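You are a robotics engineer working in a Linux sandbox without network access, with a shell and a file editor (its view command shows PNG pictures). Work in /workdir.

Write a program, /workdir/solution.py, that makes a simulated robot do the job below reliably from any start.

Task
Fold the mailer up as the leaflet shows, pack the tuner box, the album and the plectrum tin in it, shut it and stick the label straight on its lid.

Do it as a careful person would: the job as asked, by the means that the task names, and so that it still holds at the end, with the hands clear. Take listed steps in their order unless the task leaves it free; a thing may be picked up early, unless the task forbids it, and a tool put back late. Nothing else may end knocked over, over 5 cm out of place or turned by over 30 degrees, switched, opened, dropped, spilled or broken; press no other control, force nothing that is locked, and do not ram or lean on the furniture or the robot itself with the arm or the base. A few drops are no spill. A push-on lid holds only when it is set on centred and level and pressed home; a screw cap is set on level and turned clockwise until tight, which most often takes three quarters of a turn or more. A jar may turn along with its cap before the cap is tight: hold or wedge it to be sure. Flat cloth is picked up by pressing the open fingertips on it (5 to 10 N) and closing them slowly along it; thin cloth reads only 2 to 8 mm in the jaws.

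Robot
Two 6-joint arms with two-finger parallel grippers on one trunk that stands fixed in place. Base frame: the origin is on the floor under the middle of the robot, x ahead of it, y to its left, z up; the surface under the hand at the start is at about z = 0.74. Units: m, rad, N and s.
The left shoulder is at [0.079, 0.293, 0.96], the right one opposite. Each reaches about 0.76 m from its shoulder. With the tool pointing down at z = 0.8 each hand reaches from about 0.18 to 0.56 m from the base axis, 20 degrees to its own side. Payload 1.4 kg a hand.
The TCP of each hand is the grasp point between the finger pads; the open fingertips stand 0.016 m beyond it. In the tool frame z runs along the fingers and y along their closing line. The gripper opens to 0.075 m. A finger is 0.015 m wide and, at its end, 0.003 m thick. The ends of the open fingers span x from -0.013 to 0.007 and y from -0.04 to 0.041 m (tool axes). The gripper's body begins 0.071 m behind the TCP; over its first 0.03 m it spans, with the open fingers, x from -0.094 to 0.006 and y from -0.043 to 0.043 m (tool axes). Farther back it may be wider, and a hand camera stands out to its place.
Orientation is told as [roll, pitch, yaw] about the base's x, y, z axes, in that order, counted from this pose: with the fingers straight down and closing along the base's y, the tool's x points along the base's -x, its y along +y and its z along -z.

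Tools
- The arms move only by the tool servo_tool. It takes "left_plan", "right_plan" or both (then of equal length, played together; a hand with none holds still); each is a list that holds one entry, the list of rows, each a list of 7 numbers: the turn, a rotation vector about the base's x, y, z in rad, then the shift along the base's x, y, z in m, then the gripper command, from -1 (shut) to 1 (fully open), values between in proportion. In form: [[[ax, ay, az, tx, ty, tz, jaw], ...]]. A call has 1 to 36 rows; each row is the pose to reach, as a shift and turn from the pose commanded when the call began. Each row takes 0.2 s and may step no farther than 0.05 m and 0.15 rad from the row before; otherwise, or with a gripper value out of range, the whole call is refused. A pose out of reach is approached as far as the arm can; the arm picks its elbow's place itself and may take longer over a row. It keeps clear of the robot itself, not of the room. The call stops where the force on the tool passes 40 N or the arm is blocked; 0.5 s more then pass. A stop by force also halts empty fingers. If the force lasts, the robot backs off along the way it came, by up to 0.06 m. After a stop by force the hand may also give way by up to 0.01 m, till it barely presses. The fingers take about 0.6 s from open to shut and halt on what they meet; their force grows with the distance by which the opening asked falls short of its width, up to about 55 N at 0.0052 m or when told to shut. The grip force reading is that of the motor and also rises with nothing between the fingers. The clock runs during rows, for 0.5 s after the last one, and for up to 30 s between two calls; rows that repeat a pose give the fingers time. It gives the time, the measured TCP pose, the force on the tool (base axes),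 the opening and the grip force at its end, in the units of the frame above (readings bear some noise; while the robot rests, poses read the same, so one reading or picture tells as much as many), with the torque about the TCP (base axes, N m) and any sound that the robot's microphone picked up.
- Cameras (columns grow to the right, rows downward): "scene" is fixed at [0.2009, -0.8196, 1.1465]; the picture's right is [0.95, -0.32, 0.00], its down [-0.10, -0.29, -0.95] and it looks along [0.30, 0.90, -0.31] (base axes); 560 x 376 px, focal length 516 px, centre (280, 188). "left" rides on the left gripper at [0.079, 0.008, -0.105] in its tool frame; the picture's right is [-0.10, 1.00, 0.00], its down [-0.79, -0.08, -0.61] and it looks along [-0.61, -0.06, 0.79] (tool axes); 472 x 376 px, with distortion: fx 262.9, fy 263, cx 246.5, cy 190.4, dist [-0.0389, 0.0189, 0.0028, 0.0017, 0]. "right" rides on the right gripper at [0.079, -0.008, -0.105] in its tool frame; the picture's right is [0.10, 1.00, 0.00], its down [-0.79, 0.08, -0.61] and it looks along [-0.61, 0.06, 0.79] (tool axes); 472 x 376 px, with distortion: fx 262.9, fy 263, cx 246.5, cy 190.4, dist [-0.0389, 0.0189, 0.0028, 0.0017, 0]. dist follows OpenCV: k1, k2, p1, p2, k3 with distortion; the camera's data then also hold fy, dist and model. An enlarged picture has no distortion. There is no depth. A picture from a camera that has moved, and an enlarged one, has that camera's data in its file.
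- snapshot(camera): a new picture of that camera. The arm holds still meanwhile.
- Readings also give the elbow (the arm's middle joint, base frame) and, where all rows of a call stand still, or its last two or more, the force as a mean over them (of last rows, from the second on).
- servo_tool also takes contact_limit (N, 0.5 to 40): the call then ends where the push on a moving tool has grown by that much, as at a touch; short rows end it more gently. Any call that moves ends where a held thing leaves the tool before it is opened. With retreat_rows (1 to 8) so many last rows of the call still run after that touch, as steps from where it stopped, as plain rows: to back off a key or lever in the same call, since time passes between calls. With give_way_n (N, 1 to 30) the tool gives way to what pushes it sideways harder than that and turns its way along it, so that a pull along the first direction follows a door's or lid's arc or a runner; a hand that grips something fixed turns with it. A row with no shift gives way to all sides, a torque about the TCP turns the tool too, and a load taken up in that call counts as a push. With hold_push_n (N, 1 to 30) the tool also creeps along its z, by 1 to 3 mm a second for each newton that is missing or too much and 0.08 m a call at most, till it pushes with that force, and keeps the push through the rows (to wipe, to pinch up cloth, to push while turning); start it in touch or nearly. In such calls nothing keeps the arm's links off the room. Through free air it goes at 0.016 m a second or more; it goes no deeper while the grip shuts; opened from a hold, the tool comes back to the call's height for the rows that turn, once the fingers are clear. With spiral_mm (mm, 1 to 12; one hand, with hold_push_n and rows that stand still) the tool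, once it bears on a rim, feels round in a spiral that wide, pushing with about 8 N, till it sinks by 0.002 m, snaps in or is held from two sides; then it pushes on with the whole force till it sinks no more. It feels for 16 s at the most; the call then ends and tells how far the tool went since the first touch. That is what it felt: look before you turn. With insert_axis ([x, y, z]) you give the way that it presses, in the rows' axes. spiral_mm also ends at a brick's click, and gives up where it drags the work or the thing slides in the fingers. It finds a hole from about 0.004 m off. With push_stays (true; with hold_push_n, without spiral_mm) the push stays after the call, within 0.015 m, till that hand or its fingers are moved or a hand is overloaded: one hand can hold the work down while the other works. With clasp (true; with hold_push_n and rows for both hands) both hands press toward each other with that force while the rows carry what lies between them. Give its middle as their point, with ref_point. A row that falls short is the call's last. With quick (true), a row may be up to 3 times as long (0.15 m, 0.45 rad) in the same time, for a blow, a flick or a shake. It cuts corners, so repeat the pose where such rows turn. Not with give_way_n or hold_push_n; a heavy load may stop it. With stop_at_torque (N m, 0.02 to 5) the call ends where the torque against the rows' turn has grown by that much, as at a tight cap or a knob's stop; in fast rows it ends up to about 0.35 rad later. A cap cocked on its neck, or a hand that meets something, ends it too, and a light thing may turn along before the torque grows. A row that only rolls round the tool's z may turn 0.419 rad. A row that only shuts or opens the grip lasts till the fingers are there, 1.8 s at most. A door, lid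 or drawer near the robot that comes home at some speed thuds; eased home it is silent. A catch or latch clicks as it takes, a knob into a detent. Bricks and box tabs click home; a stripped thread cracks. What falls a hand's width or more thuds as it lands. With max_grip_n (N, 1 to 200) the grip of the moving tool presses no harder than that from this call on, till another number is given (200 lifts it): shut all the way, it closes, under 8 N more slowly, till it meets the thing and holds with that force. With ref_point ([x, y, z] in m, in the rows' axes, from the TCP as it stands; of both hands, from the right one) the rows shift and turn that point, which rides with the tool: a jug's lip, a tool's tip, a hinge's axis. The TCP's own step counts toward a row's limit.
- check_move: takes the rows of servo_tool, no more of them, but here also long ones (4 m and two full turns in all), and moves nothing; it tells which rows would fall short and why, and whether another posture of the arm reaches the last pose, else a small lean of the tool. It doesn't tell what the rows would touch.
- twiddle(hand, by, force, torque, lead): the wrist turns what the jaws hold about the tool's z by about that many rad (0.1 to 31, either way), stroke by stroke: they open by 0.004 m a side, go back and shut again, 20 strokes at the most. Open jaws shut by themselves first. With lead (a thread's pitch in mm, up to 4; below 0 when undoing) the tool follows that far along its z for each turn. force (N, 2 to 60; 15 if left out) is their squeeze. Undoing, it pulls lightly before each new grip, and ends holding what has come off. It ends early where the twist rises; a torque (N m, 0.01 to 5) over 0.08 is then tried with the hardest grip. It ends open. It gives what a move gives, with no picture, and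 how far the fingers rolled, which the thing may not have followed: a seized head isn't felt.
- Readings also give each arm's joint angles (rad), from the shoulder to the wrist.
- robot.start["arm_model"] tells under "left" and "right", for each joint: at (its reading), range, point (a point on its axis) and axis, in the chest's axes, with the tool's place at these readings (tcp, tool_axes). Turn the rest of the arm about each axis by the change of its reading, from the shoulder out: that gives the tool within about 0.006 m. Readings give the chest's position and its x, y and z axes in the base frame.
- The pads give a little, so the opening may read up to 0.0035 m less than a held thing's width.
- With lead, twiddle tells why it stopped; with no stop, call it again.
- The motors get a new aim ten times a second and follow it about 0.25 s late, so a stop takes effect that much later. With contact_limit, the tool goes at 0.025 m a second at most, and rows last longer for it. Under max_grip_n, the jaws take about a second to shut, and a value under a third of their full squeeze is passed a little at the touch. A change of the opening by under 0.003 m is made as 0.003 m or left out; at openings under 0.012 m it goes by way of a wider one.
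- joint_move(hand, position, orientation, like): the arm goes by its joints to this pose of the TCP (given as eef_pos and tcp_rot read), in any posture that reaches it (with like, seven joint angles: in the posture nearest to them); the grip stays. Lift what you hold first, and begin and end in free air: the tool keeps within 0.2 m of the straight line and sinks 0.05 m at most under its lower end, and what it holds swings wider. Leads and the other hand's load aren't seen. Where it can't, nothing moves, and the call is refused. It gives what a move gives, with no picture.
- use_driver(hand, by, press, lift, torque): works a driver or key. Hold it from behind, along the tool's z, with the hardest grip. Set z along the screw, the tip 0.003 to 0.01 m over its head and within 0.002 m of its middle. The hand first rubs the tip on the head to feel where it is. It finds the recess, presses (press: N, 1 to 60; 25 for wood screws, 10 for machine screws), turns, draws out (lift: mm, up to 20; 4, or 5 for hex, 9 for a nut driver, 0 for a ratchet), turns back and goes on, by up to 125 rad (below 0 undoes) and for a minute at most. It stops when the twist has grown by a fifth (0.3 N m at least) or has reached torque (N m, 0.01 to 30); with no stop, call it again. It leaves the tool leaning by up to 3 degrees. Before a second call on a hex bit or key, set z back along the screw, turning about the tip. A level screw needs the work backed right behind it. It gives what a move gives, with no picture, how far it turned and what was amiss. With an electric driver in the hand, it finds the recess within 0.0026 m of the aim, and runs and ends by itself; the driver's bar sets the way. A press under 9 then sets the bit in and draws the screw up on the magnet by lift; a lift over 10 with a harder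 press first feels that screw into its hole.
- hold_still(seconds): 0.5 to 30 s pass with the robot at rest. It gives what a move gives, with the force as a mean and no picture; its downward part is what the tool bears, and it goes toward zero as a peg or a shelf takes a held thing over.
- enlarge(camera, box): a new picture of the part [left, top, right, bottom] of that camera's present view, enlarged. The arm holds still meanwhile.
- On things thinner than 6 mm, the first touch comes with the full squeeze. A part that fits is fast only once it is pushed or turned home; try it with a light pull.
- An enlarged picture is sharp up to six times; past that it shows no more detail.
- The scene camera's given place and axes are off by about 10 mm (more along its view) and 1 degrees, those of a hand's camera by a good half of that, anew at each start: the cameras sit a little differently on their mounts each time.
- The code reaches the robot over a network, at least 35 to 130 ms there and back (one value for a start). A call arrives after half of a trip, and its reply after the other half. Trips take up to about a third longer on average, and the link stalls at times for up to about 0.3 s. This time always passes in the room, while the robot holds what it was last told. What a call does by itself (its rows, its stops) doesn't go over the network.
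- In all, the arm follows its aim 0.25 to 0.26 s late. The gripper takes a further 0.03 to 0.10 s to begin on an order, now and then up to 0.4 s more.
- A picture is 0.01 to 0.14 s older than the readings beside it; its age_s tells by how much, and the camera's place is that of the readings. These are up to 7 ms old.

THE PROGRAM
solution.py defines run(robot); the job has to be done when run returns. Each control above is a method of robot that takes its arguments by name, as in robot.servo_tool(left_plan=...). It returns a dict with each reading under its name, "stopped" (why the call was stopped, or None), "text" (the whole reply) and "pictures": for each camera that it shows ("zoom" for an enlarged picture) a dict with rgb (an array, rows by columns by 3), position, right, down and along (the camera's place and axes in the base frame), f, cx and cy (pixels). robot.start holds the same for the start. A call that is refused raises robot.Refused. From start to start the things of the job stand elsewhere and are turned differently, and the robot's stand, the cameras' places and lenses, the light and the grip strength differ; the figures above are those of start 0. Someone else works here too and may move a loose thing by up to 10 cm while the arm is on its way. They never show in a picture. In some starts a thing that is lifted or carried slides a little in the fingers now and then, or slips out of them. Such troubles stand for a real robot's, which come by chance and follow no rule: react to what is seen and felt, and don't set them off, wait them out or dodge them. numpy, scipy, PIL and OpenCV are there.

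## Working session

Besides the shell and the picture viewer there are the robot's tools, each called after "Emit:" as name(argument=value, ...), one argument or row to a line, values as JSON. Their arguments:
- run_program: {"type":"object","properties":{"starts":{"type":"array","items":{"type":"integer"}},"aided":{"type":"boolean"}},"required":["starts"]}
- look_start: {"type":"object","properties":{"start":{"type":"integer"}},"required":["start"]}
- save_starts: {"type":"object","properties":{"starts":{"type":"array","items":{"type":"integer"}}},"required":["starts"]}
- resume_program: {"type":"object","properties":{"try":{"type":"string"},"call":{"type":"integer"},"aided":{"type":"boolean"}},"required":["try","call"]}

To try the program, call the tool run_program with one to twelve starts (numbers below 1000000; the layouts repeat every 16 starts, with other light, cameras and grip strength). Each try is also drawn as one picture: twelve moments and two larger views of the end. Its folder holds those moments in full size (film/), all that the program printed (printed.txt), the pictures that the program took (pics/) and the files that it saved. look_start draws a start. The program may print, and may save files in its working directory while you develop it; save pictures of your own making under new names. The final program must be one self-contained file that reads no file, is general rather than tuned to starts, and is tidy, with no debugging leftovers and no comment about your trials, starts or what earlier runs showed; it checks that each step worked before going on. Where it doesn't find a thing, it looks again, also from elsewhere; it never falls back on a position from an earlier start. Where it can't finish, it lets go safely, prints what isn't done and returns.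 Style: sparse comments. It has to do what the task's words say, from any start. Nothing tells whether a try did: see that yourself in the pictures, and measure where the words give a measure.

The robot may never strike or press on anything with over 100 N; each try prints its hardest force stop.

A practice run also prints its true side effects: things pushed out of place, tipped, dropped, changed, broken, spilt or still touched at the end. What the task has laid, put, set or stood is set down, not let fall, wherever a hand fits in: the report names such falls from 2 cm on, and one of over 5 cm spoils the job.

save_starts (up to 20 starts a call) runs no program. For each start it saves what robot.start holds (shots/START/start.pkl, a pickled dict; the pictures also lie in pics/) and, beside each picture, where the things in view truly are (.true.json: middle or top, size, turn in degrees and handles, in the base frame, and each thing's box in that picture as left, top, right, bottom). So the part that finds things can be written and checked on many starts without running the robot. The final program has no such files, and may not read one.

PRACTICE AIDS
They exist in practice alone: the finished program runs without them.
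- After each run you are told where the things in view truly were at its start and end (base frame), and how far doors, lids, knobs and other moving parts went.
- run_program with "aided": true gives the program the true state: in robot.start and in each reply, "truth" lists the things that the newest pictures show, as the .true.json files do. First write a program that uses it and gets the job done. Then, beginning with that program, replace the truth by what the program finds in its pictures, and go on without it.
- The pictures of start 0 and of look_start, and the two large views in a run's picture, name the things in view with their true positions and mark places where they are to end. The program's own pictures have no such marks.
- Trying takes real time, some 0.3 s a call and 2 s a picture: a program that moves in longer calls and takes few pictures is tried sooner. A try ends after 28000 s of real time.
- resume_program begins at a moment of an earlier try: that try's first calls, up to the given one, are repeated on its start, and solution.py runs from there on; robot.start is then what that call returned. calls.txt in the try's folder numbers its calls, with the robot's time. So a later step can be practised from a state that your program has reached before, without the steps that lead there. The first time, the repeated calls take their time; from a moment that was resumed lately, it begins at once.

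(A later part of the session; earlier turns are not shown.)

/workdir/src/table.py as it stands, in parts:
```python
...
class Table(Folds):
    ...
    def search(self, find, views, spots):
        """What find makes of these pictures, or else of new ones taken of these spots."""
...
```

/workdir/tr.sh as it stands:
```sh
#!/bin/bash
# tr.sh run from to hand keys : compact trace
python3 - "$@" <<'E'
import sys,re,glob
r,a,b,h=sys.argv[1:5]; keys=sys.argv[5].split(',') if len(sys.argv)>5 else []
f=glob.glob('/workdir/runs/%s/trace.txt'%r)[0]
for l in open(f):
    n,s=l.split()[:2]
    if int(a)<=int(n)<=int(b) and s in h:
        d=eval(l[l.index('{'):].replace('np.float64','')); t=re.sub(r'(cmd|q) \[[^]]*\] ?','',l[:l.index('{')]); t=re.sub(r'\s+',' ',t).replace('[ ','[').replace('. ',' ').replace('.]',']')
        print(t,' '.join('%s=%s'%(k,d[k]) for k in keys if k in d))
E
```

```bash
cd /workdir && ./tr.sh 083_start25 362 390 lr box,outer_l,top_l,inner_l | cut -c1-200 | awk '$2=="l" || $1<374' | head -40
```

```text
363 r goal [-67.9 -40.7 33.9] at [-70.2 -43.3 30.3] push [0 0 0] F [-1.5 -1.8 0.5] w 0.0022  box=[-0.4, 5.0, -1.0, 0.0]
364 r goal [-67.9 -40.7 33.9] at [-70.1 -43.2 30.3] push [0 0 0] F [-1.4 -1.7 1.2] w 0.0022  box=[-0.4, 5.0, -1.0, 0.0]
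365 r goal [-66.7 -40.5 33.9] at [-61 -30.8 37.9] push [0 0 0] F [-0.9 -1.5 2.2] w 0.0022  box=[8.6, 17.0, -0.0, 3.0]
366 l goal [-27.8 267.3 43 ] at [-35.4 266 39.1] push [0 0 0] F [-0.3 0.3 1.3] w 0.0  box=[8.6, 18.0, -0.0, 3.0] outer_l=3.3
367 l goal [-27.8 267.3 43 ] at [-25 267 42.6] push [0 0 0] F [0.6 -0.5 -1.3] w 0.0  box=[8.6, 18.0, -0.0, 3.0] outer_l=3.3
368 l goal [-27.8 267.3 43 ] at [-24.9 267.7 44 ] push [0 0 0] F [0.6 1.2 -1.2] w 0.0  box=[8.6, 18.0, -0.0, 3.0] outer_l=3.3
370 l goal [-30.2 257.1 4.6] at [-31.1 257.9 2.1] push [0 0 0] F [-2.1 -0.8 1.9] w 0.0  box=[5.9, -0.8, -0.2, 3.0] outer_l=3.4
371 r goal [-67 -62.6 47.1] at [-66.2 -62.8 46.1] push [0 0 0] F [-0.5 0.6 -1.6] w 0.0022  box=[-0.2, -12.7, 0.8, 6.0] outer_l=1.4
372 l goal [-30.2 228.1 4.5] at [-29.1 229.7 2.8] push [0 0 0] F [-1.8 -0 1.5] w 0.0  box=[-1.2, -12.7, 0.8, 6.0] outer_l=1.2
373 r goal [-69.7 -59 33.9] at [-70.8 -59.6 31.9] push [0 0 -12] F [1.2 -5 17.5] w 0.0022  box=[-3.2, -10.7, -0.2, 0.0] outer_l=6.0 top_l=5.7 inner_l=5.5
373 l goal [-26.1 228.6 22 ] at [-28.4 228.6 22.2] push [-0 -2.5 0.6] F [3.2 3.1 -1.3] w 0.0  box=[-3.2, -10.7, -0.2, 0.0] outer_l=6.0 top_l=5.7 inner_l=5.5
375 l goal [-8.2 94.3 24 ] at [-25.4 140 17.2] push [0 0 -2] F [-3.3 9 7.8] w 0.0331  box=[-2.2, -9.7, -0.2, 0.0] outer_l=23.2 top_l=66.5 inner_l=9.5
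376 l goal [-8.2 97.8 21.2] at [-25.6 140.3 20.5] push [0 0 0] F [-4.3 8.6 8.6] w 0.0272  box=[-2.2, -9.7, -0.2, 0.0] outer_l=27.1 top_l=73.8 inner_l=2.1
377 l goal [-8.2 105.5 19.3] at [-25.3 140.3 28.4] push [0 0 0] F [-4 5 22] w 0.0157  box=[-2.2, -9.7, -0.2, 0.0] outer_l=34.4 top_l=81.2 inner_l=-2.3
378 l goal [-8.2 105.5 19.3] at [-25.2 140.4 28.4] push [0 0 0] F [-4.4 4.7 22.7] w 0.0157  box=[-2.2, -9.7, -0.2, 0.0] outer_l=34.4 top_l=81.3 inner_l=-2.3
379 l goal [-8.2 105.5 19.3] at [-25.3 145.5 21 ] push [0 0 0] F [-1.7 4.8 10.1] w 0.0174  box=[-2.2, -9.7, -0.2, 0.0] outer_l=22.0 top_l=81.8 inner_l=1.9
380 l goal [-8.2 105.4 13.6] at [-25.7 153.4 6.4] push [0 0 -10] F [0.8 7.6 10.6] w 0.0098  box=[-2.2, -9.7, -0.2, 0.0] top_l=104.2 inner_l=4.8
383 l goal [-8.2 105.4 13.6] at [-26.8 157 5.9] push [0 0 0] F [-0.2 9.6 2.1] w 0.0029  box=[-2.2, -9.7, -0.2, 0.0] top_l=100.6 inner_l=6.6
383 l goal [-8.2 105.4 13.6] at [-26.8 157 5.9] push [0 0 0] F [-0.2 9.6 2.1] w 0.0029  box=[-2.2, -9.7, -0.2, 0.0] top_l=100.6 inner_l=6.6
384 l goal [-26.8 157 5.9] at [-26.7 157 4.2] push [0 0 0] F [-0.2 -0.8 3.1] w 0.016  box=[-2.2, -9.7, -0.2, 0.0] top_l=86.1 inner_l=6.9
385 l goal [-8.2 105.5 19.3] at [-26.8 150.7 10.1] push [0 0 0] F [-1.5 10.8 3.1] w 0.0168  box=[-2.2, -9.7, -0.2, 0.0] outer_l=5.9 top_l=92.5 inner_l=4.9
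386 l goal [-8.2 105.5 19.3] at [-26.8 156.9 11.7] push [0 0 0] F [-0.6 11.1 3.3] w 0.0022  box=[-2.2, -10.7, -0.2, 0.0] outer_l=6.4 top_l=95.2 inner_l=0.8
387 l goal [-8.2 105.5 19.3] at [-26.9 156.8 11.7] push [0 0 0] F [-0.6 10.8 3.2] w 0.0022  box=[-2.2, -10.7, -0.2, 0.0] outer_l=6.4 top_l=95.2 inner_l=0.8
388 l goal [-8.2 105.5 19.3] at [-26.8 156.8 11.7] push [0 0 0] F [-1.1 9.7 2.8] w 0.0026  box=[-2.2, -10.7, -0.2, 0.0] outer_l=6.4 top_l=95.2 inner_l=1.0
389 l goal [-8.2 105.4 13.6] at [-25.9 156.7 6.3] push [0 0 -12] F [0.9 8.6 11.1] w 0.0026  box=[-2.2, -10.7, -0.2, 0.0] top_l=104.9 inner_l=2.7
390 l goal [-8.2 105.4 13.6] at [-27 156.7 4.7] push [0 0 0] F [-1.3 8.7 2.5] w 0.0026  box=[-2.2, -10.7, -0.2, 0.0] top_l=104.9 inner_l=2.7
```

```bash
cd /workdir && for s in 17 23 24 26 29; do n=$(grep -m1 "heard: click" runs/083_start$s/log.txt | awk '{print $3}'); echo "-- $s click at $n"; ./tr.sh 083_start$s $((n-6)) $((n+1)) l box,outer_l,top_l,inner_l | cut -c1-200; done; grep -n "outer_l\|top_l\|inner_l" src/vision.py src/base.py | head
```

```text
-- 17 click at 377
372 l goal [-8.2 93.9 24.6] at [-15.8 89.1 22.2] push [0 0 -2] F [-2.3 0.1 2.3] w 0.031  box=[-4.2, -7.4, -3.0, 0.0] outer_l=88.9 top_l=98.0 inner_l=55.1
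373 l goal [-8.2 97.4 21.9] at [-15.1 92.2 21.5] push [0 0 0] F [-2.3 1 2.6] w 0.025  box=[-4.2, -7.4, -3.0, 0.0] outer_l=89.1 top_l=98.1 inner_l=62.0
374 l goal [-8.3 105.1 20 ] at [-14.7 99.9 21.5] push [0 0 0] F [-3.4 0.3 4.8] w 0.0088  box=[-4.2, -7.4, -3.0, 0.0] outer_l=90.0 top_l=68.7 inner_l=111.4
375 l goal [-8.3 105.1 20 ] at [-14.6 100 21.5] push [0 0 0] F [-3.7 0.3 4.7] w 0.0085  box=[-4.2, -7.4, -3.0, 0.0] outer_l=90.0 top_l=68.8 inner_l=111.2
376 l goal [-8.3 105.1 20 ] at [-14.7 99.8 21.5] push [0 0 0] F [-3.2 1.1 4.4] w 0.0088  box=[-4.2, -7.4, -3.0, 0.0] outer_l=90.0 top_l=69.0 inner_l=111.0
377 l goal [-7.8 104.9 15 ] at [-15.1 99.8 20.4] push [0 0 -10] F [-3.4 3.9 18.8] w 0.0148  box=[-4.2, -7.4, -3.0, 0.0] outer_l=90.4 top_l=80.0 inner_l=100.4
378 l goal [-7.8 104.9 15 ] at [-15.9 101.6 19.3] push [0 0 0] F [-3.8 4.8 9 ] w 0.0149  box=[-4.2, -7.4, -3.0, 0.0] outer_l=90.4 top_l=80.0 inner_l=100.3
-- 23 click at 391
386 l goal [-8.8 94.2 20.5] at [-11.3 87.5 18.3] push [0 0 -2] F [-2.8 -0 2.8] w 0.0299  box=[0.2, -9.5, 0.6, 0.0] outer_l=89.8 top_l=98.4 inner_l=57.5
387 l goal [-8.8 97.8 17.7] at [-11.3 89.4 17.9] push [0 0 0] F [-2.9 0.8 2.6] w 0.0255  box=[0.2, -9.5, 0.6, 0.0] outer_l=89.6 top_l=98.2 inner_l=62.1
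388 l goal [-8.9 105.5 15.8] at [-10.2 97.5 18 ] push [0 0 0] F [-1.3 -3.1 8.7] w 0.0085  box=[0.2, -9.5, 0.6, 0.0] outer_l=90.0 top_l=69.5 inner_l=110.6
389 l goal [-8.9 105.5 15.8] at [-10.2 97.6 18 ] push [0 0 0] F [-0.6 -3.9 8.6] w 0.0085  box=[0.2, -9.5, 0.6, 0.0] outer_l=90.0 top_l=69.5 inner_l=110.5
390 l goal [-8.9 105.5 15.8] at [-10.2 97.6 18 ] push [0 0 0] F [-0.4 -3.4 9 ] w 0.0085  box=[0.2, -9.5, 0.6, 0.0] outer_l=90.0 top_l=69.6 inner_l=110.5
391 l goal [-8.9 105.3 10.3] at [-9.4 97.6 17.8] push [0 0 -10] F [-3.8 3.6 20.4] w 0.0103  box=[0.2, -9.5, 0.6, 0.0] outer_l=90.4 top_l=80.2 inner_l=100.1
392 l goal [-8.9 105.3 10.3] at [-10.7 98.1 15.6] push [0 0 0] F [-4.8 3.3 8.7] w 0.0103  box=[0.2, -9.5, 0.6, 0.0] outer_l=90.4 top_l=80.2 inner_l=100.1
-- 24 click at 372
367 l goal [-8.2 94.2 23.1] at [-12.7 87.3 20.7] push [0 0 -2] F [-1.9 -0.4 2 ] w 0.0328  box=[-0.1, -10.6, -2.5, 0.0] outer_l=89.0 top_l=98.1 inner_l=57.0
368 l goal [-8.4 97.7 20.3] at [-11.2 88.6 19.7] push [0 0 0] F [-2.2 -0.5 1.7] w 0.0249  box=[-0.1, -10.6, -2.5, 0.0] outer_l=89.1 top_l=98.0 inner_l=62.7
369 l goal [-8.5 105.4 18.3] at [-10.8 94.9 19.6] push [0 0 0] F [-3.9 -1.4 3.1] w 0.0084  box=[-0.1, -10.6, -2.5, 0.0] outer_l=90.0 top_l=69.9 inner_l=110.2
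370 l goal [-8.5 105.4 18.3] at [-10.8 95.1 19.6] push [0 0 0] F [-3.1 -1.6 2.5] w 0.0084  box=[-0.1, -10.6, -2.5, 0.0] outer_l=90.0 top_l=70.0 inner_l=110.1
371 l goal [-8.5 105.4 18.3] at [-10.8 95.1 19.5] push [0 0 0] F [-3.7 -0.2 3.7] w 0.009  box=[-0.1, -10.6, -2.5, 0.0] outer_l=90.0 top_l=70.2 inner_l=109.9
372 l goal [-8.2 105.1 13.7] at [-11.8 96.4 18.4] push [0 0 -10] F [-2.8 2.6 18.3] w 0.0151  box=[-0.1, -10.6, -2.5, 0.0] outer_l=90.4 top_l=80.1 inner_l=100.3
373 l goal [-8.2 105.1 13.7] at [-12.8 96.9 16.6] push [0 0 0] F [-2.3 2.7 6.6] w 0.0151  box=[-0.1, -10.6, -2.5, 0.0] outer_l=90.4 top_l=80.1 inner_l=100.2
-- 26 click at 289
283 l goal [-8.3 94.1 25 ] at [-17.1 88.5 18 ] push [0 0 -2] F [-2.8 -1.1 1.8] w 0.0325  box=[-1.8, -10.4, -2.1, 0.0] outer_l=89.0 top_l=96.2 inner_l=60.7
284 l goal [-8.2 97.6 22.3] at [-16.9 89.9 17.7] push [0 0 0] F [-2.1 -0.4 0.9] w 0.0255  box=[-1.8, -10.4, -2.1, 0.0] outer_l=89.1 top_l=96.7 inner_l=64.6
285 l goal [-8.3 105.4 20.3] at [-15 97.7 17 ] push [0 0 0] F [-2.9 -3 8.4] w 0.0087  box=[-0.1, -9.0, -2.1, 0.0] outer_l=89.9 top_l=73.0 inner_l=107.2
286 l goal [-8.3 105.4 20.3] at [-15 97.7 16.9] push [0 0 0] F [-2.4 -2.3 8.6] w 0.0087  box=[-0.1, -9.0, -2.1, 0.0] outer_l=89.9 top_l=73.0 inner_l=107.2
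287 l goal [-8.3 105.4 20.3] at [-14.9 97.8 16.9] push [0 0 0] F [-2.6 -3.2 9.4] w 0.009  box=[-0.1, -9.0, -2.1, 0.0] outer_l=89.9 top_l=73.0 inner_l=107.1
288 l goal [-8.1 105.4 14.7] at [-13.7 96.2 16.4] push [0 0 -10] F [-5.1 -1 19 ] w 0.0092  box=[-0.1, -9.0, -2.1, 0.0] outer_l=90.4 top_l=78.9 inner_l=101.4
289 l goal [-8.1 105.4 14.7] at [-15.2 97.6 15.2] push [0 0 0] F [-4.4 -1.2 7.1] w 0.009  box=[-0.1, -9.0, -2.1, 0.0] outer_l=90.4 top_l=79.5 inner_l=100.8
290 l goal [-15.2 97.6 15.2] at [-17.3 98.4 12.1] push [0 0 0] F [1 -0.7 0.7] w 0.0162  box=[-0.1, -9.0, -2.1, 0.0] outer_l=89.6 top_l=80.3 inner_l=99.0
-- 29 click at 498
493 l goal [-8.2 94.1 24.7] at [-15.5 89.1 19.9] push [0 0 -2] F [-2.5 -0 3 ] w 0.0318  box=[3.6, -5.1, -0.6, 0.0] outer_l=89.5 top_l=98.3 inner_l=54.7
494 l goal [-8.2 97.6 22 ] at [-14.8 91.9 19.2] push [0 0 0] F [-2.7 -0.8 1.7] w 0.0249  box=[3.6, -5.1, -0.6, 0.0] outer_l=89.4 top_l=98.3 inner_l=62.0
495 l goal [-8.2 105.4 20 ] at [-14.3 99 18.8] push [0 0 0] F [-2.3 -4.2 10.3] w 0.0084  box=[3.6, -6.1, -0.6, 0.0] outer_l=90.0 top_l=68.7 inner_l=111.3
496 l goal [-8.2 105.4 20 ] at [-14.1 99 18.8] push [0 0 0] F [-2.3 -4.7 10.1] w 0.0084  box=[3.6, -5.1, -0.6, 0.0] outer_l=90.0 top_l=68.7 inner_l=111.3
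497 l goal [-8.2 105.4 20 ] at [-14.1 98.9 18.7] push [0 0 0] F [-2.3 -3.3 10.3] w 0.009  box=[3.6, -5.1, -0.6, 0.0] outer_l=90.0 top_l=69.2 inner_l=110.8
498 l goal [-8 105.4 14.2] at [-12.8 97.9 17.5] push [0 0 -10] F [-3.8 0.4 18.6] w 0.0093  box=[3.6, -5.1, -0.6, 0.0] outer_l=90.4 top_l=80.2 inner_l=100.1
499 l goal [-8 105.4 14.2] at [-14.1 99.3 16.3] push [0 0 0] F [-3.7 -0.2 7 ] w 0.009  box=[3.6, -5.1, -0.6, 0.0] outer_l=90.4 top_l=80.2 inner_l=100.1
```

```bash
cd /workdir; sed -n 1,40p src/vision.py
```

```text
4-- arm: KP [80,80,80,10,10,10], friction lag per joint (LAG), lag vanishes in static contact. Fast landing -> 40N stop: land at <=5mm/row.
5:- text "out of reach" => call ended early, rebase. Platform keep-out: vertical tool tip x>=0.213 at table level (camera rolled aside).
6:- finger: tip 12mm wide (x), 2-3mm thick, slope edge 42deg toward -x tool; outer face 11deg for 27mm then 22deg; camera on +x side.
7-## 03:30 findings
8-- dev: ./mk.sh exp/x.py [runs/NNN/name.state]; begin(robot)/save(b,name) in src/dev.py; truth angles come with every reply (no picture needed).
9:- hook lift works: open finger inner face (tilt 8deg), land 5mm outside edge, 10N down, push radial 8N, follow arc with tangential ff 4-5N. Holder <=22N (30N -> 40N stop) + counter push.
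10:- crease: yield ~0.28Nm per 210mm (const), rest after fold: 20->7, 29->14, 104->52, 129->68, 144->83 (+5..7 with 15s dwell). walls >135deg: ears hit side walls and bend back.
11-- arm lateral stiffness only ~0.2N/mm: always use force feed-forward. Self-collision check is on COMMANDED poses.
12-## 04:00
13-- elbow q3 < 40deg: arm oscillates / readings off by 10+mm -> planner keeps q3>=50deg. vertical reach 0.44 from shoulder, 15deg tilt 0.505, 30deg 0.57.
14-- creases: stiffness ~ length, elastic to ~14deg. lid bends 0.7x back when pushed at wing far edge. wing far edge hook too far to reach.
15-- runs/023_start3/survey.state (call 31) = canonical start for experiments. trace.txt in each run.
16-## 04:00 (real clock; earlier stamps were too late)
--
18-- NEW PLAN: canonical blank pose; L hook+pinch front wall, overbend by pinch; ears by pinch+roll (front) / hook+push flat (back); R pinches right back ear,
19:  swings back wall up and holds it; L side wall (hook, roll, crimp), keeps pinch as holder; R side wall; pack; tuck, wings by pinch+roll; shut; label.
20-## 04:45
21-- finger-card mu ~0.44. Flat edge is met by the tip's CORNER (pure friction), undercut only helps once tip is below the card. Prise holds front wall only to ~16-20deg.
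22-  -> front wall: R prises to ~10deg and stays as holder, L hooks under the raised edge.
23-- 034: WORKS: prise front (roll 22, rest 5) -> R hold (0.03,-0.02) -> L low hook -> pinch -> overbend 142 + 10 s -> rest 84.7.  runs/034_start3/front.state (call 100)
24-- 035: WORKS: both front ears pinched (each holds for the other), 153 + 3 s -> rest 87; prise ears/inner; back ear hook+push 148 -> rest 84. bear1.state (call 222; set bear_l=84 by hand)
25-## 05:30
--
--
58-## 10:15 whole-job driver written: src/job.py (steps), label.py, main.py; dev drive(robot,last,tries) saves sNN.state per step; exp/all.py. DEV() calls in things.py must go for final.
59:10:35 run 077: starts 0,2 whole job OK aided-log; 3 side no click; 12 crash in put
60-## 11:40
61-- wrist motor housing (r35, to 95 mm along q5 axis) rested on the upright tuck during packing -> MOTOR capsule in plan.py, put leans 7deg away. reply text 'leant on' is logged.
62-- close: tuck margin was thin -> crimp_tuck (cage_plan) + back_up (active backstop)


THICK = 0.003
MID = THICK / 2
TABLE = 0.74


def mirrored(half):
    return half + [(u, -v) for u, v in half[::-1]]


def blank_panels():
    """name: (parent, hinge point, hinge axis, outline) of the flat blank, in mm; u runs to the lid, v left."""
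    P = {
        "floor": (None, (0, 0), (1, 0), mirrored([(-66.5, 108), (66.5, 108)])),
        "front": ("floor", (-66.5, 0), (0, 1), mirrored([(-119, 3), (-123, 9), (-129, 10.5), (-129, 105), (-66.5, 105)])),
        "back": ("floor", (66.5, 0), (0, -1), mirrored([(66.5, 105), (129.5, 105)])),
        "lid": ("back", (129.5, 0), (0, -1), mirrored([(129.5, 97), (259, 97)])),
        "tuck": ("lid", (259, 0), (0, -1), mirrored([(259, 92), (301, 91.5), (308.5, 89.5), (314, 84), (316, 77)])),
    }
    ear = [(68.5, 105), (68.5, 160), (71, 165), (76, 167), (107, 167), (125.5, 144), (127.5, 105)]
    wing = [(132.5, 97), (137, 112), (149, 127), (165, 140), (185, 150), (233, 150), (251, 97)]
    for s, n in ((1, "l"), (-1, "r")):
        def side(points, k=1):
            return [(k * u, s * v) for u, v in points]
        P["outer_" + n] = ("floor", (0, 108 * s), (s, 0), side([(-66.5, 108), (-66.5, 171.2), (66.5, 171.2), (66.5, 108)]))
        P["top_" + n] = ("outer_" + n, (0, 171.2 * s), (s, 0), side([(-63, 171.2), (-63, 178), (63, 178), (63, 171.2)]))
        P["inner_" + n] = ("top_" + n, (0, 178 * s), (s, 0), side([(-62, 178), (-60.5, 240), (60.5, 240), (62, 178)]))
        P["fear_" + n] = ("front", (-98, 105 * s), (s, 0), side(ear, -1))
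        P["bear_" + n] = ("back", (98, 105 * s), (s, 0), side(ear))
        P["wing_" + n] = ("lid", (193, 97 * s), (s, 0), side(wing))
    return {n: (p, np.array([*h, MID * 1000]) / 1000, unit([*a, 0]), np.array(o) / 1000) for n, (p, h, a, o) in P.items()}


PANELS = blank_panels()
SLOTS = [np.array([(a * 19.3, b * 99.5), (a * 47.7, b * 99.5), (a * 47.7, b * 104), (a * 19.3, b * 104)]) / 1000
         for a in (-1, 1) for b in (-1, 1)]


def panel_poses(angles):
```

```bash
cd /workdir && cat scan.py | head -30; cat > /tmp/sides.py <<'E'
import sys,glob,re
sys.path.insert(0,'/workdir')
import numpy as np
def rows(f):
    for l in open(f):
        n,s=l.split()[:2]
        d=eval(l[l.index('{'):].replace('np.float64',''))
        g=lambda k:np.array(re.search(k+r' \[([^]]*)\]',l)[1].split(),float)
        yield int(n),s,g('goal'),g('at'),g('push'),g('F'),float(re.search(r' w ([\d.e-]+)',l)[1]),d
for f in sorted(glob.glob('/workdir/runs/0[78][0-9]_start*/trace.txt'))+sorted(glob.glob('/workdir/runs/0[9][0-9]_start*/trace.txt')):
    if f.split('/')[3][:3]<sys.argv[1]: continue
    R=list(rows(f))
    for s,k in (('l',1),('r',-1)):
        Q=[r for r in R if r[1]==s]
        for i,r in enumerate(Q[:-4]):
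            if abs(abs(r[2][1])-94)<2.5 and abs(r[2][0]+8)<3 and r[4][2]==-2 and 15<r[2][2]<32:
                sq=Q[i+3]; st=Q[i+6] if i+6<len(Q) else Q[-1]
                print(f.split('/')[3],s,r[0],'roll end top/inner',r[7].get('top_'+s),r[7].get('inner_'+s),'| sq off',((sq[3]-sq[2])*[1,k,1]).round(1),'Fz',sq[5][2],'w',sq[6],'top',sq[7].get('top_'+s),'-> ',st[7].get('top_'+s),'before',Q[i-1][7].get('outer_'+s),((Q[i-1][3]-Q[i-1][2])*[1,k,1]).round(1))
E
python3 /tmp/sides.py 076
```

```text
import re,glob,sys,numpy as np
def rows(d):
    for l in open(d+'/trace.txt'):
        n,s=l.split()[:2]; g=[np.array(list(map(float,x.split()))) for x in re.findall(r'\[([^]]*)\]',l[:l.index('{')])]
        yield int(n),s,*g[:6],float(re.search(r' w ([\d.]+)',l)[1])
if __name__=='__main__':
  for d in sorted(glob.glob('runs/07[78]_*')):
    last={}; o=[]
    for n,s,goal,at,cmd,push,F,q,w in rows(d):
        if s in last and not push.any() and not last[s][1].any():
            e=at-goal; step=goal-last[s][0]
            if np.linalg.norm(e)>17 and np.linalg.norm(step)>15: o.append('%d%s step %s err %s q %s w%.0f'%(n,s,step.round().astype(int),e.round().astype(int),q.round().astype(int),w*1000))
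        last[s]=goal,push
    print(d); print('\n'.join('   '+re.sub(r'\s+',' ',x) for x in o))
078_start11 l 374 roll end top/inner 98.1 53.7 | sq off [-3.2 -4.9  0.8] Fz 3.6 w 0.0084 top 69.4 ->  79.6 before 11.9 [-7.5 -2.8 -1.6]
078_start11 r 425 roll end top/inner 98.2 57.3 | sq off [-4.5 -0.9 -1.2] Fz 4.9 w 0.0086 top 69.1 ->  79.7 before 11.1 [-3.2 -0.3 -0.1]
078_start12 l 389 roll end top/inner 99.1 51.3 | sq off [-2.7 -8.7  0.7] Fz 11.0 w 0.018 top 82.9 ->  79.6 before 12.4 [-1.7 -4.2  1.9]
078_start12 r 448 roll end top/inner 98.2 58.3 | sq off [-5.6 -0.1 -2.3] Fz 1.0 w 0.0252 top 80.3 ->  71.9 before 10.2 [-6.4  1.3 -2.6]
078_start3 l 337 roll end top/inner 98.1 53.7 | sq off [ -6.8 -10.8   1.8] Fz 8.5 w 0.0173 top 79.7 ->  79.7 before 9.0 [-7.2 -1.8 -1. ]
078_start3 r 385 roll end top/inner None None | sq off [-4.4 -2.9 -2.9] Fz -0.3 w 0.0022 top None ->  None before 0.8 [-8.2 -0.8  0.6]
078_start3 r 442 roll end top/inner 98.2 50.2 | sq off [ -0.9 -13.1   4.1] Fz 4.4 w 0.0169 top 82.1 ->  77.6 before 7.3 [-0.4 -0.6  0.7]
078_start5 l 375 roll end top/inner 98.3 54.2 | sq off [-4.9 -0.9  0.5] Fz 5.4 w 0.0085 top 70.4 ->  80.4 before 12.2 [-4.3 -4.3  1. ]
078_start5 r 424 roll end top/inner 98.1 53.7 | sq off [-2.2 -6.9  3.2] Fz 11.0 w 0.0178 top 79.4 ->  77.9 before 10.9 [-3.9 -1.4  0.2]
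083_start17 l 372 roll end top/inner 98.0 55.1 | sq off [-6.3 -5.1  1.5] Fz 4.7 w 0.0085 top 68.8 ->  80.0 before 8.1 [-4.4 -1.  -0.5]
083_start17 r 422 roll end top/inner None None | sq off [ 0.5 -5.  -0.2] Fz 3.6 w 0.0022 top None ->  None before 0.8 [-6.  -5.7  4. ]
083_start17 r 522 roll end top/inner None None | sq off [-0.2 -4.   0.6] Fz 7.2 w 0.0022 top None ->  None before 0.8 [-3.5 -3.1  3.1]
083_start17 r 579 roll end top/inner None None | sq off [ 1.9 -2.6  1.5] Fz 6.8 w 0.0022 top None ->  None before 0.8 [-7.  -1.4  1.1]
083_start20 l 515 roll end top/inner 79.8 73.8 | sq off [-6.1 -6.3 -1.6] Fz 9.6 w 0.0085 top 72.5 ->  74.5 before 12.2 [-6.1 -7.5 -0.1]
083_start20 r 673 roll end top/inner None None | sq off [  2.6 -10.7   1.5] Fz 1.4 w 0.002 top None ->  None before None [-8.  -3.2  1.5]
083_start20 r 736 roll end top/inner None None | sq off [ 0.4 -8.4  1.1] Fz 5.4 w 0.002 top None ->  None before 0.8 [-9.4 -4.   0.2]
083_start20 r 815 roll end top/inner None None | sq off [ 2.1 -9.2  1. ] Fz 0.8 w 0.002 top None ->  None before None [-7.7 -3.2  0.8]
083_start20 r 871 roll end top/inner None None | sq off [ 0.5 -8.5  1.6] Fz 3.2 w 0.002 top None ->  None before 0.8 [-9.4 -5.6  0.1]
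083_start22 l 387 roll end top/inner 98.1 55.1 | sq off [ -3.3 -18.1   1.3] Fz 4.5 w 0.0201 top 89.4 ->  72.5 before 9.8 [-0.6 -4.8  1.9]
083_start22 r 529 roll end top/inner None None | sq off [-0.8 -2.8 -1.8] Fz 1.3 w 0.002 top None ->  None before 0.8 [-6.8 -0.6 -1.3]
083_start22 r 631 roll end top/inner None None | sq off [-0.5 -4.2 -1.4] Fz 3.6 w 0.002 top None ->  None before 0.8 [-6.2 -1.2  0.2]
083_start22 r 688 roll end top/inner None None | sq off [-0.8 -4.7 -1.3] Fz 2.1 w 0.002 top None ->  None before 0.8 [-9.2 -0.7 -1. ]
083_start23 l 386 roll end top/inner 98.4 57.5 | sq off [-1.3 -7.9  2.2] Fz 8.6 w 0.0085 top 69.5 ->  80.2 before 8.9 [-3.8 -2.9  1.3]
083_start23 r 419 roll end top/inner None None | sq off [ 0.  -3.9  0.7] Fz 3.9 w 0.0023 top None ->  None before 0.8 [-8.1 -5.3  2.1]
083_start23 r 475 roll end top/inner 0.9 None | sq off [ 0.2  3.7 -0.7] Fz 1.5 w 0.0025 top 0.9 ->  0.9 before 0.8 [-9.  -3.1  0. ]
083_start24 l 367 roll end top/inner 98.1 57.0 | sq off [ -2.3 -10.3   1.3] Fz 2.5 w 0.0084 top 70.0 ->  80.1 before 9.1 [-0.6 -2.   1.8]
083_start24 r 441 roll end top/inner None None | sq off [ 0.6 -5.7  0.3] Fz 2.6 w 0.002 top None ->  None before 0.8 [-0.8 -6.2  5.2]
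083_start24 r 514 roll end top/inner None None | sq off [-0.5  2.1 -1.4] Fz 0.3 w 0.0 top 1.0 ->  1.0 before 0.8 [ 0.2 -1.4  1.1]
083_start24 r 571 roll end top/inner 4.3 -1.6 | sq off [ 1.6 -6.7 -0.6] Fz -0.4 w 0.002 top 4.3 ->  4.3 before 5.8 [-1.1 -0.   1.3]
083_start25 l 375 roll end top/inner 66.5 9.5 | sq off [-17.   34.9   9.1] Fz 22.7 w 0.0157 top 81.3 ->  100.6 before 6.0 [-2.3  0.   0.2]
083_start25 l 507 roll end top/inner 61.5 3.9 | sq off [-0.6 -4.5 -0.8] Fz 12.3 w 0.0022 top 61.5 ->  61.5 before 13.9 [-11.  -11.1  -0.4]
083_start25 l 578 roll end top/inner 61.5 4.0 | sq off [-3.6 -1.1 -2. ] Fz 9.3 w 0.0022 top 61.5 ->  61.5 before 14.3 [-10.2 -12.1   0.2]
083_start26 l 283 roll end top/inner 96.2 60.7 | sq off [-6.7 -7.7 -3.4] Fz 8.6 w 0.0087 top 73.0 ->  79.5 before 6.7 [-4.9 -0.8 -2.5]
083_start26 r 333 roll end top/inner None None | sq off [ 2.2 -3.7 -2.3] Fz 3.4 w 0.002 top None ->  None before 0.9 [-2.9 -5.1  1.7]
083_start26 r 390 roll end top/inner None None | sq off [ 0.8 -2.8 -3.4] Fz 0.1 w 0.0022 top None ->  None before 1.0 [-4.9 -7.   3.4]
083_start26 r 464 roll end top/inner None None | sq off [ 0.3  1.9 -4.6] Fz 0.5 w 0.0 top None ->  None before 0.8 [-2.2 -1.5 -1.4]
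083_start26 r 538 roll end top/inner None None | sq off [ 1.7 -6.4 -2.2] Fz 1.3 w 0.0022 top None ->  None before 3.0 [-3.9 -5.5  3.1]
083_start29 l 493 roll end top/inner 98.3 54.7 | sq off [-5.9 -6.4 -1.2] Fz 10.1 w 0.0084 top 68.7 ->  80.2 before 9.9 [-8.3 -2.5 -0.3]
083_start29 r 525 roll end top/inner None None | sq off [ -1.1 -11.5  -1. ] Fz -0.2 w 0.0021 top None ->  None before 1.2 [-6.1 -3.3  3.5]
083_start29 r 582 roll end top/inner None None | sq off [-0.9 -5.2 -0.5] Fz 1.3 w 0.0021 top None ->  None before None [-6.4 -5.2  4.3]
083_start29 r 637 roll end top/inner 8.6 -1.6 | sq off [ 0.7 -6.9  1.2] Fz 0.6 w 0.0021 top 8.6 ->  8.6 before 6.2 [0.2 0.1 2.7]
083_start29 r 711 roll end top/inner 11.0 None | sq off [-1.6 -5.7 -1. ] Fz 6.5 w 0.0021 top 11.0 ->  11.0 before 0.8 [-4.9 -4.5  4.6]
```

```bash
cd /workdir && grep -h -B3 -A2 "leant" runs/083_start2[29]/log.txt | cut -c1-260; cat runs/083_start22/printed.txt | tail -20 | cut -c1-400
```

```text
    plan plan_hold r 0 [ 0 44]
    sight 252 l 0.81 [-6.7  8.7 -2.9]
  look 271 2 share 0.72 moved [ 4. -3.] -2.1 err [-1.2  0.9] 0.6 back 7/6.8(0.4) wing_l 24/8.9(0.2)
  !! call 274 the right forearm leant on something, up to 4 N
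  look 286 3 share 0.83 moved [ 2. -5.] -3.6 err [-0.1  0.1] -0.0 back 88/87.5(0.2) lid 0/0.6(0.2) bear_l -14/None(0.9) wing_l 0/1.3(0.9) bear_r -14/-13.2(0.6)
== 5 raise the back wall | call 286 t 576 | (0.353 0.006 -6)
--
    plan plan_hold r 0 [ 0 47]
  !! call 333 stopped: stopped in row 9 (left hand): the force on the tool passed its limit at 40 N (the readings are from after the stop); the commanded pose is now the mea
  look 345 2 share 0.67 moved [ 4. -0.] -3.4 err [1. 1.] -0.1 back 5/4.7(0.4) wing_l 7/6.8(0.8)
  !! call 348 the right forearm leant on something, up to 5 N
  look 360 3 share 0.78 moved [ 1. -7.] -3.4 err [1.9 1.2] -0.5 back 87/86.9(0.5) lid 1/0.8(0.3) bear_l -13/None(0.9) wing_l 1/1.4(0.9) bear_r -14/-12.5(0.7)
== 5 raise the back wall | call 360 t 653 | (0.357 -0.008 -6)
STOPPED at 9 lock the right side a side wall didn't click home
```

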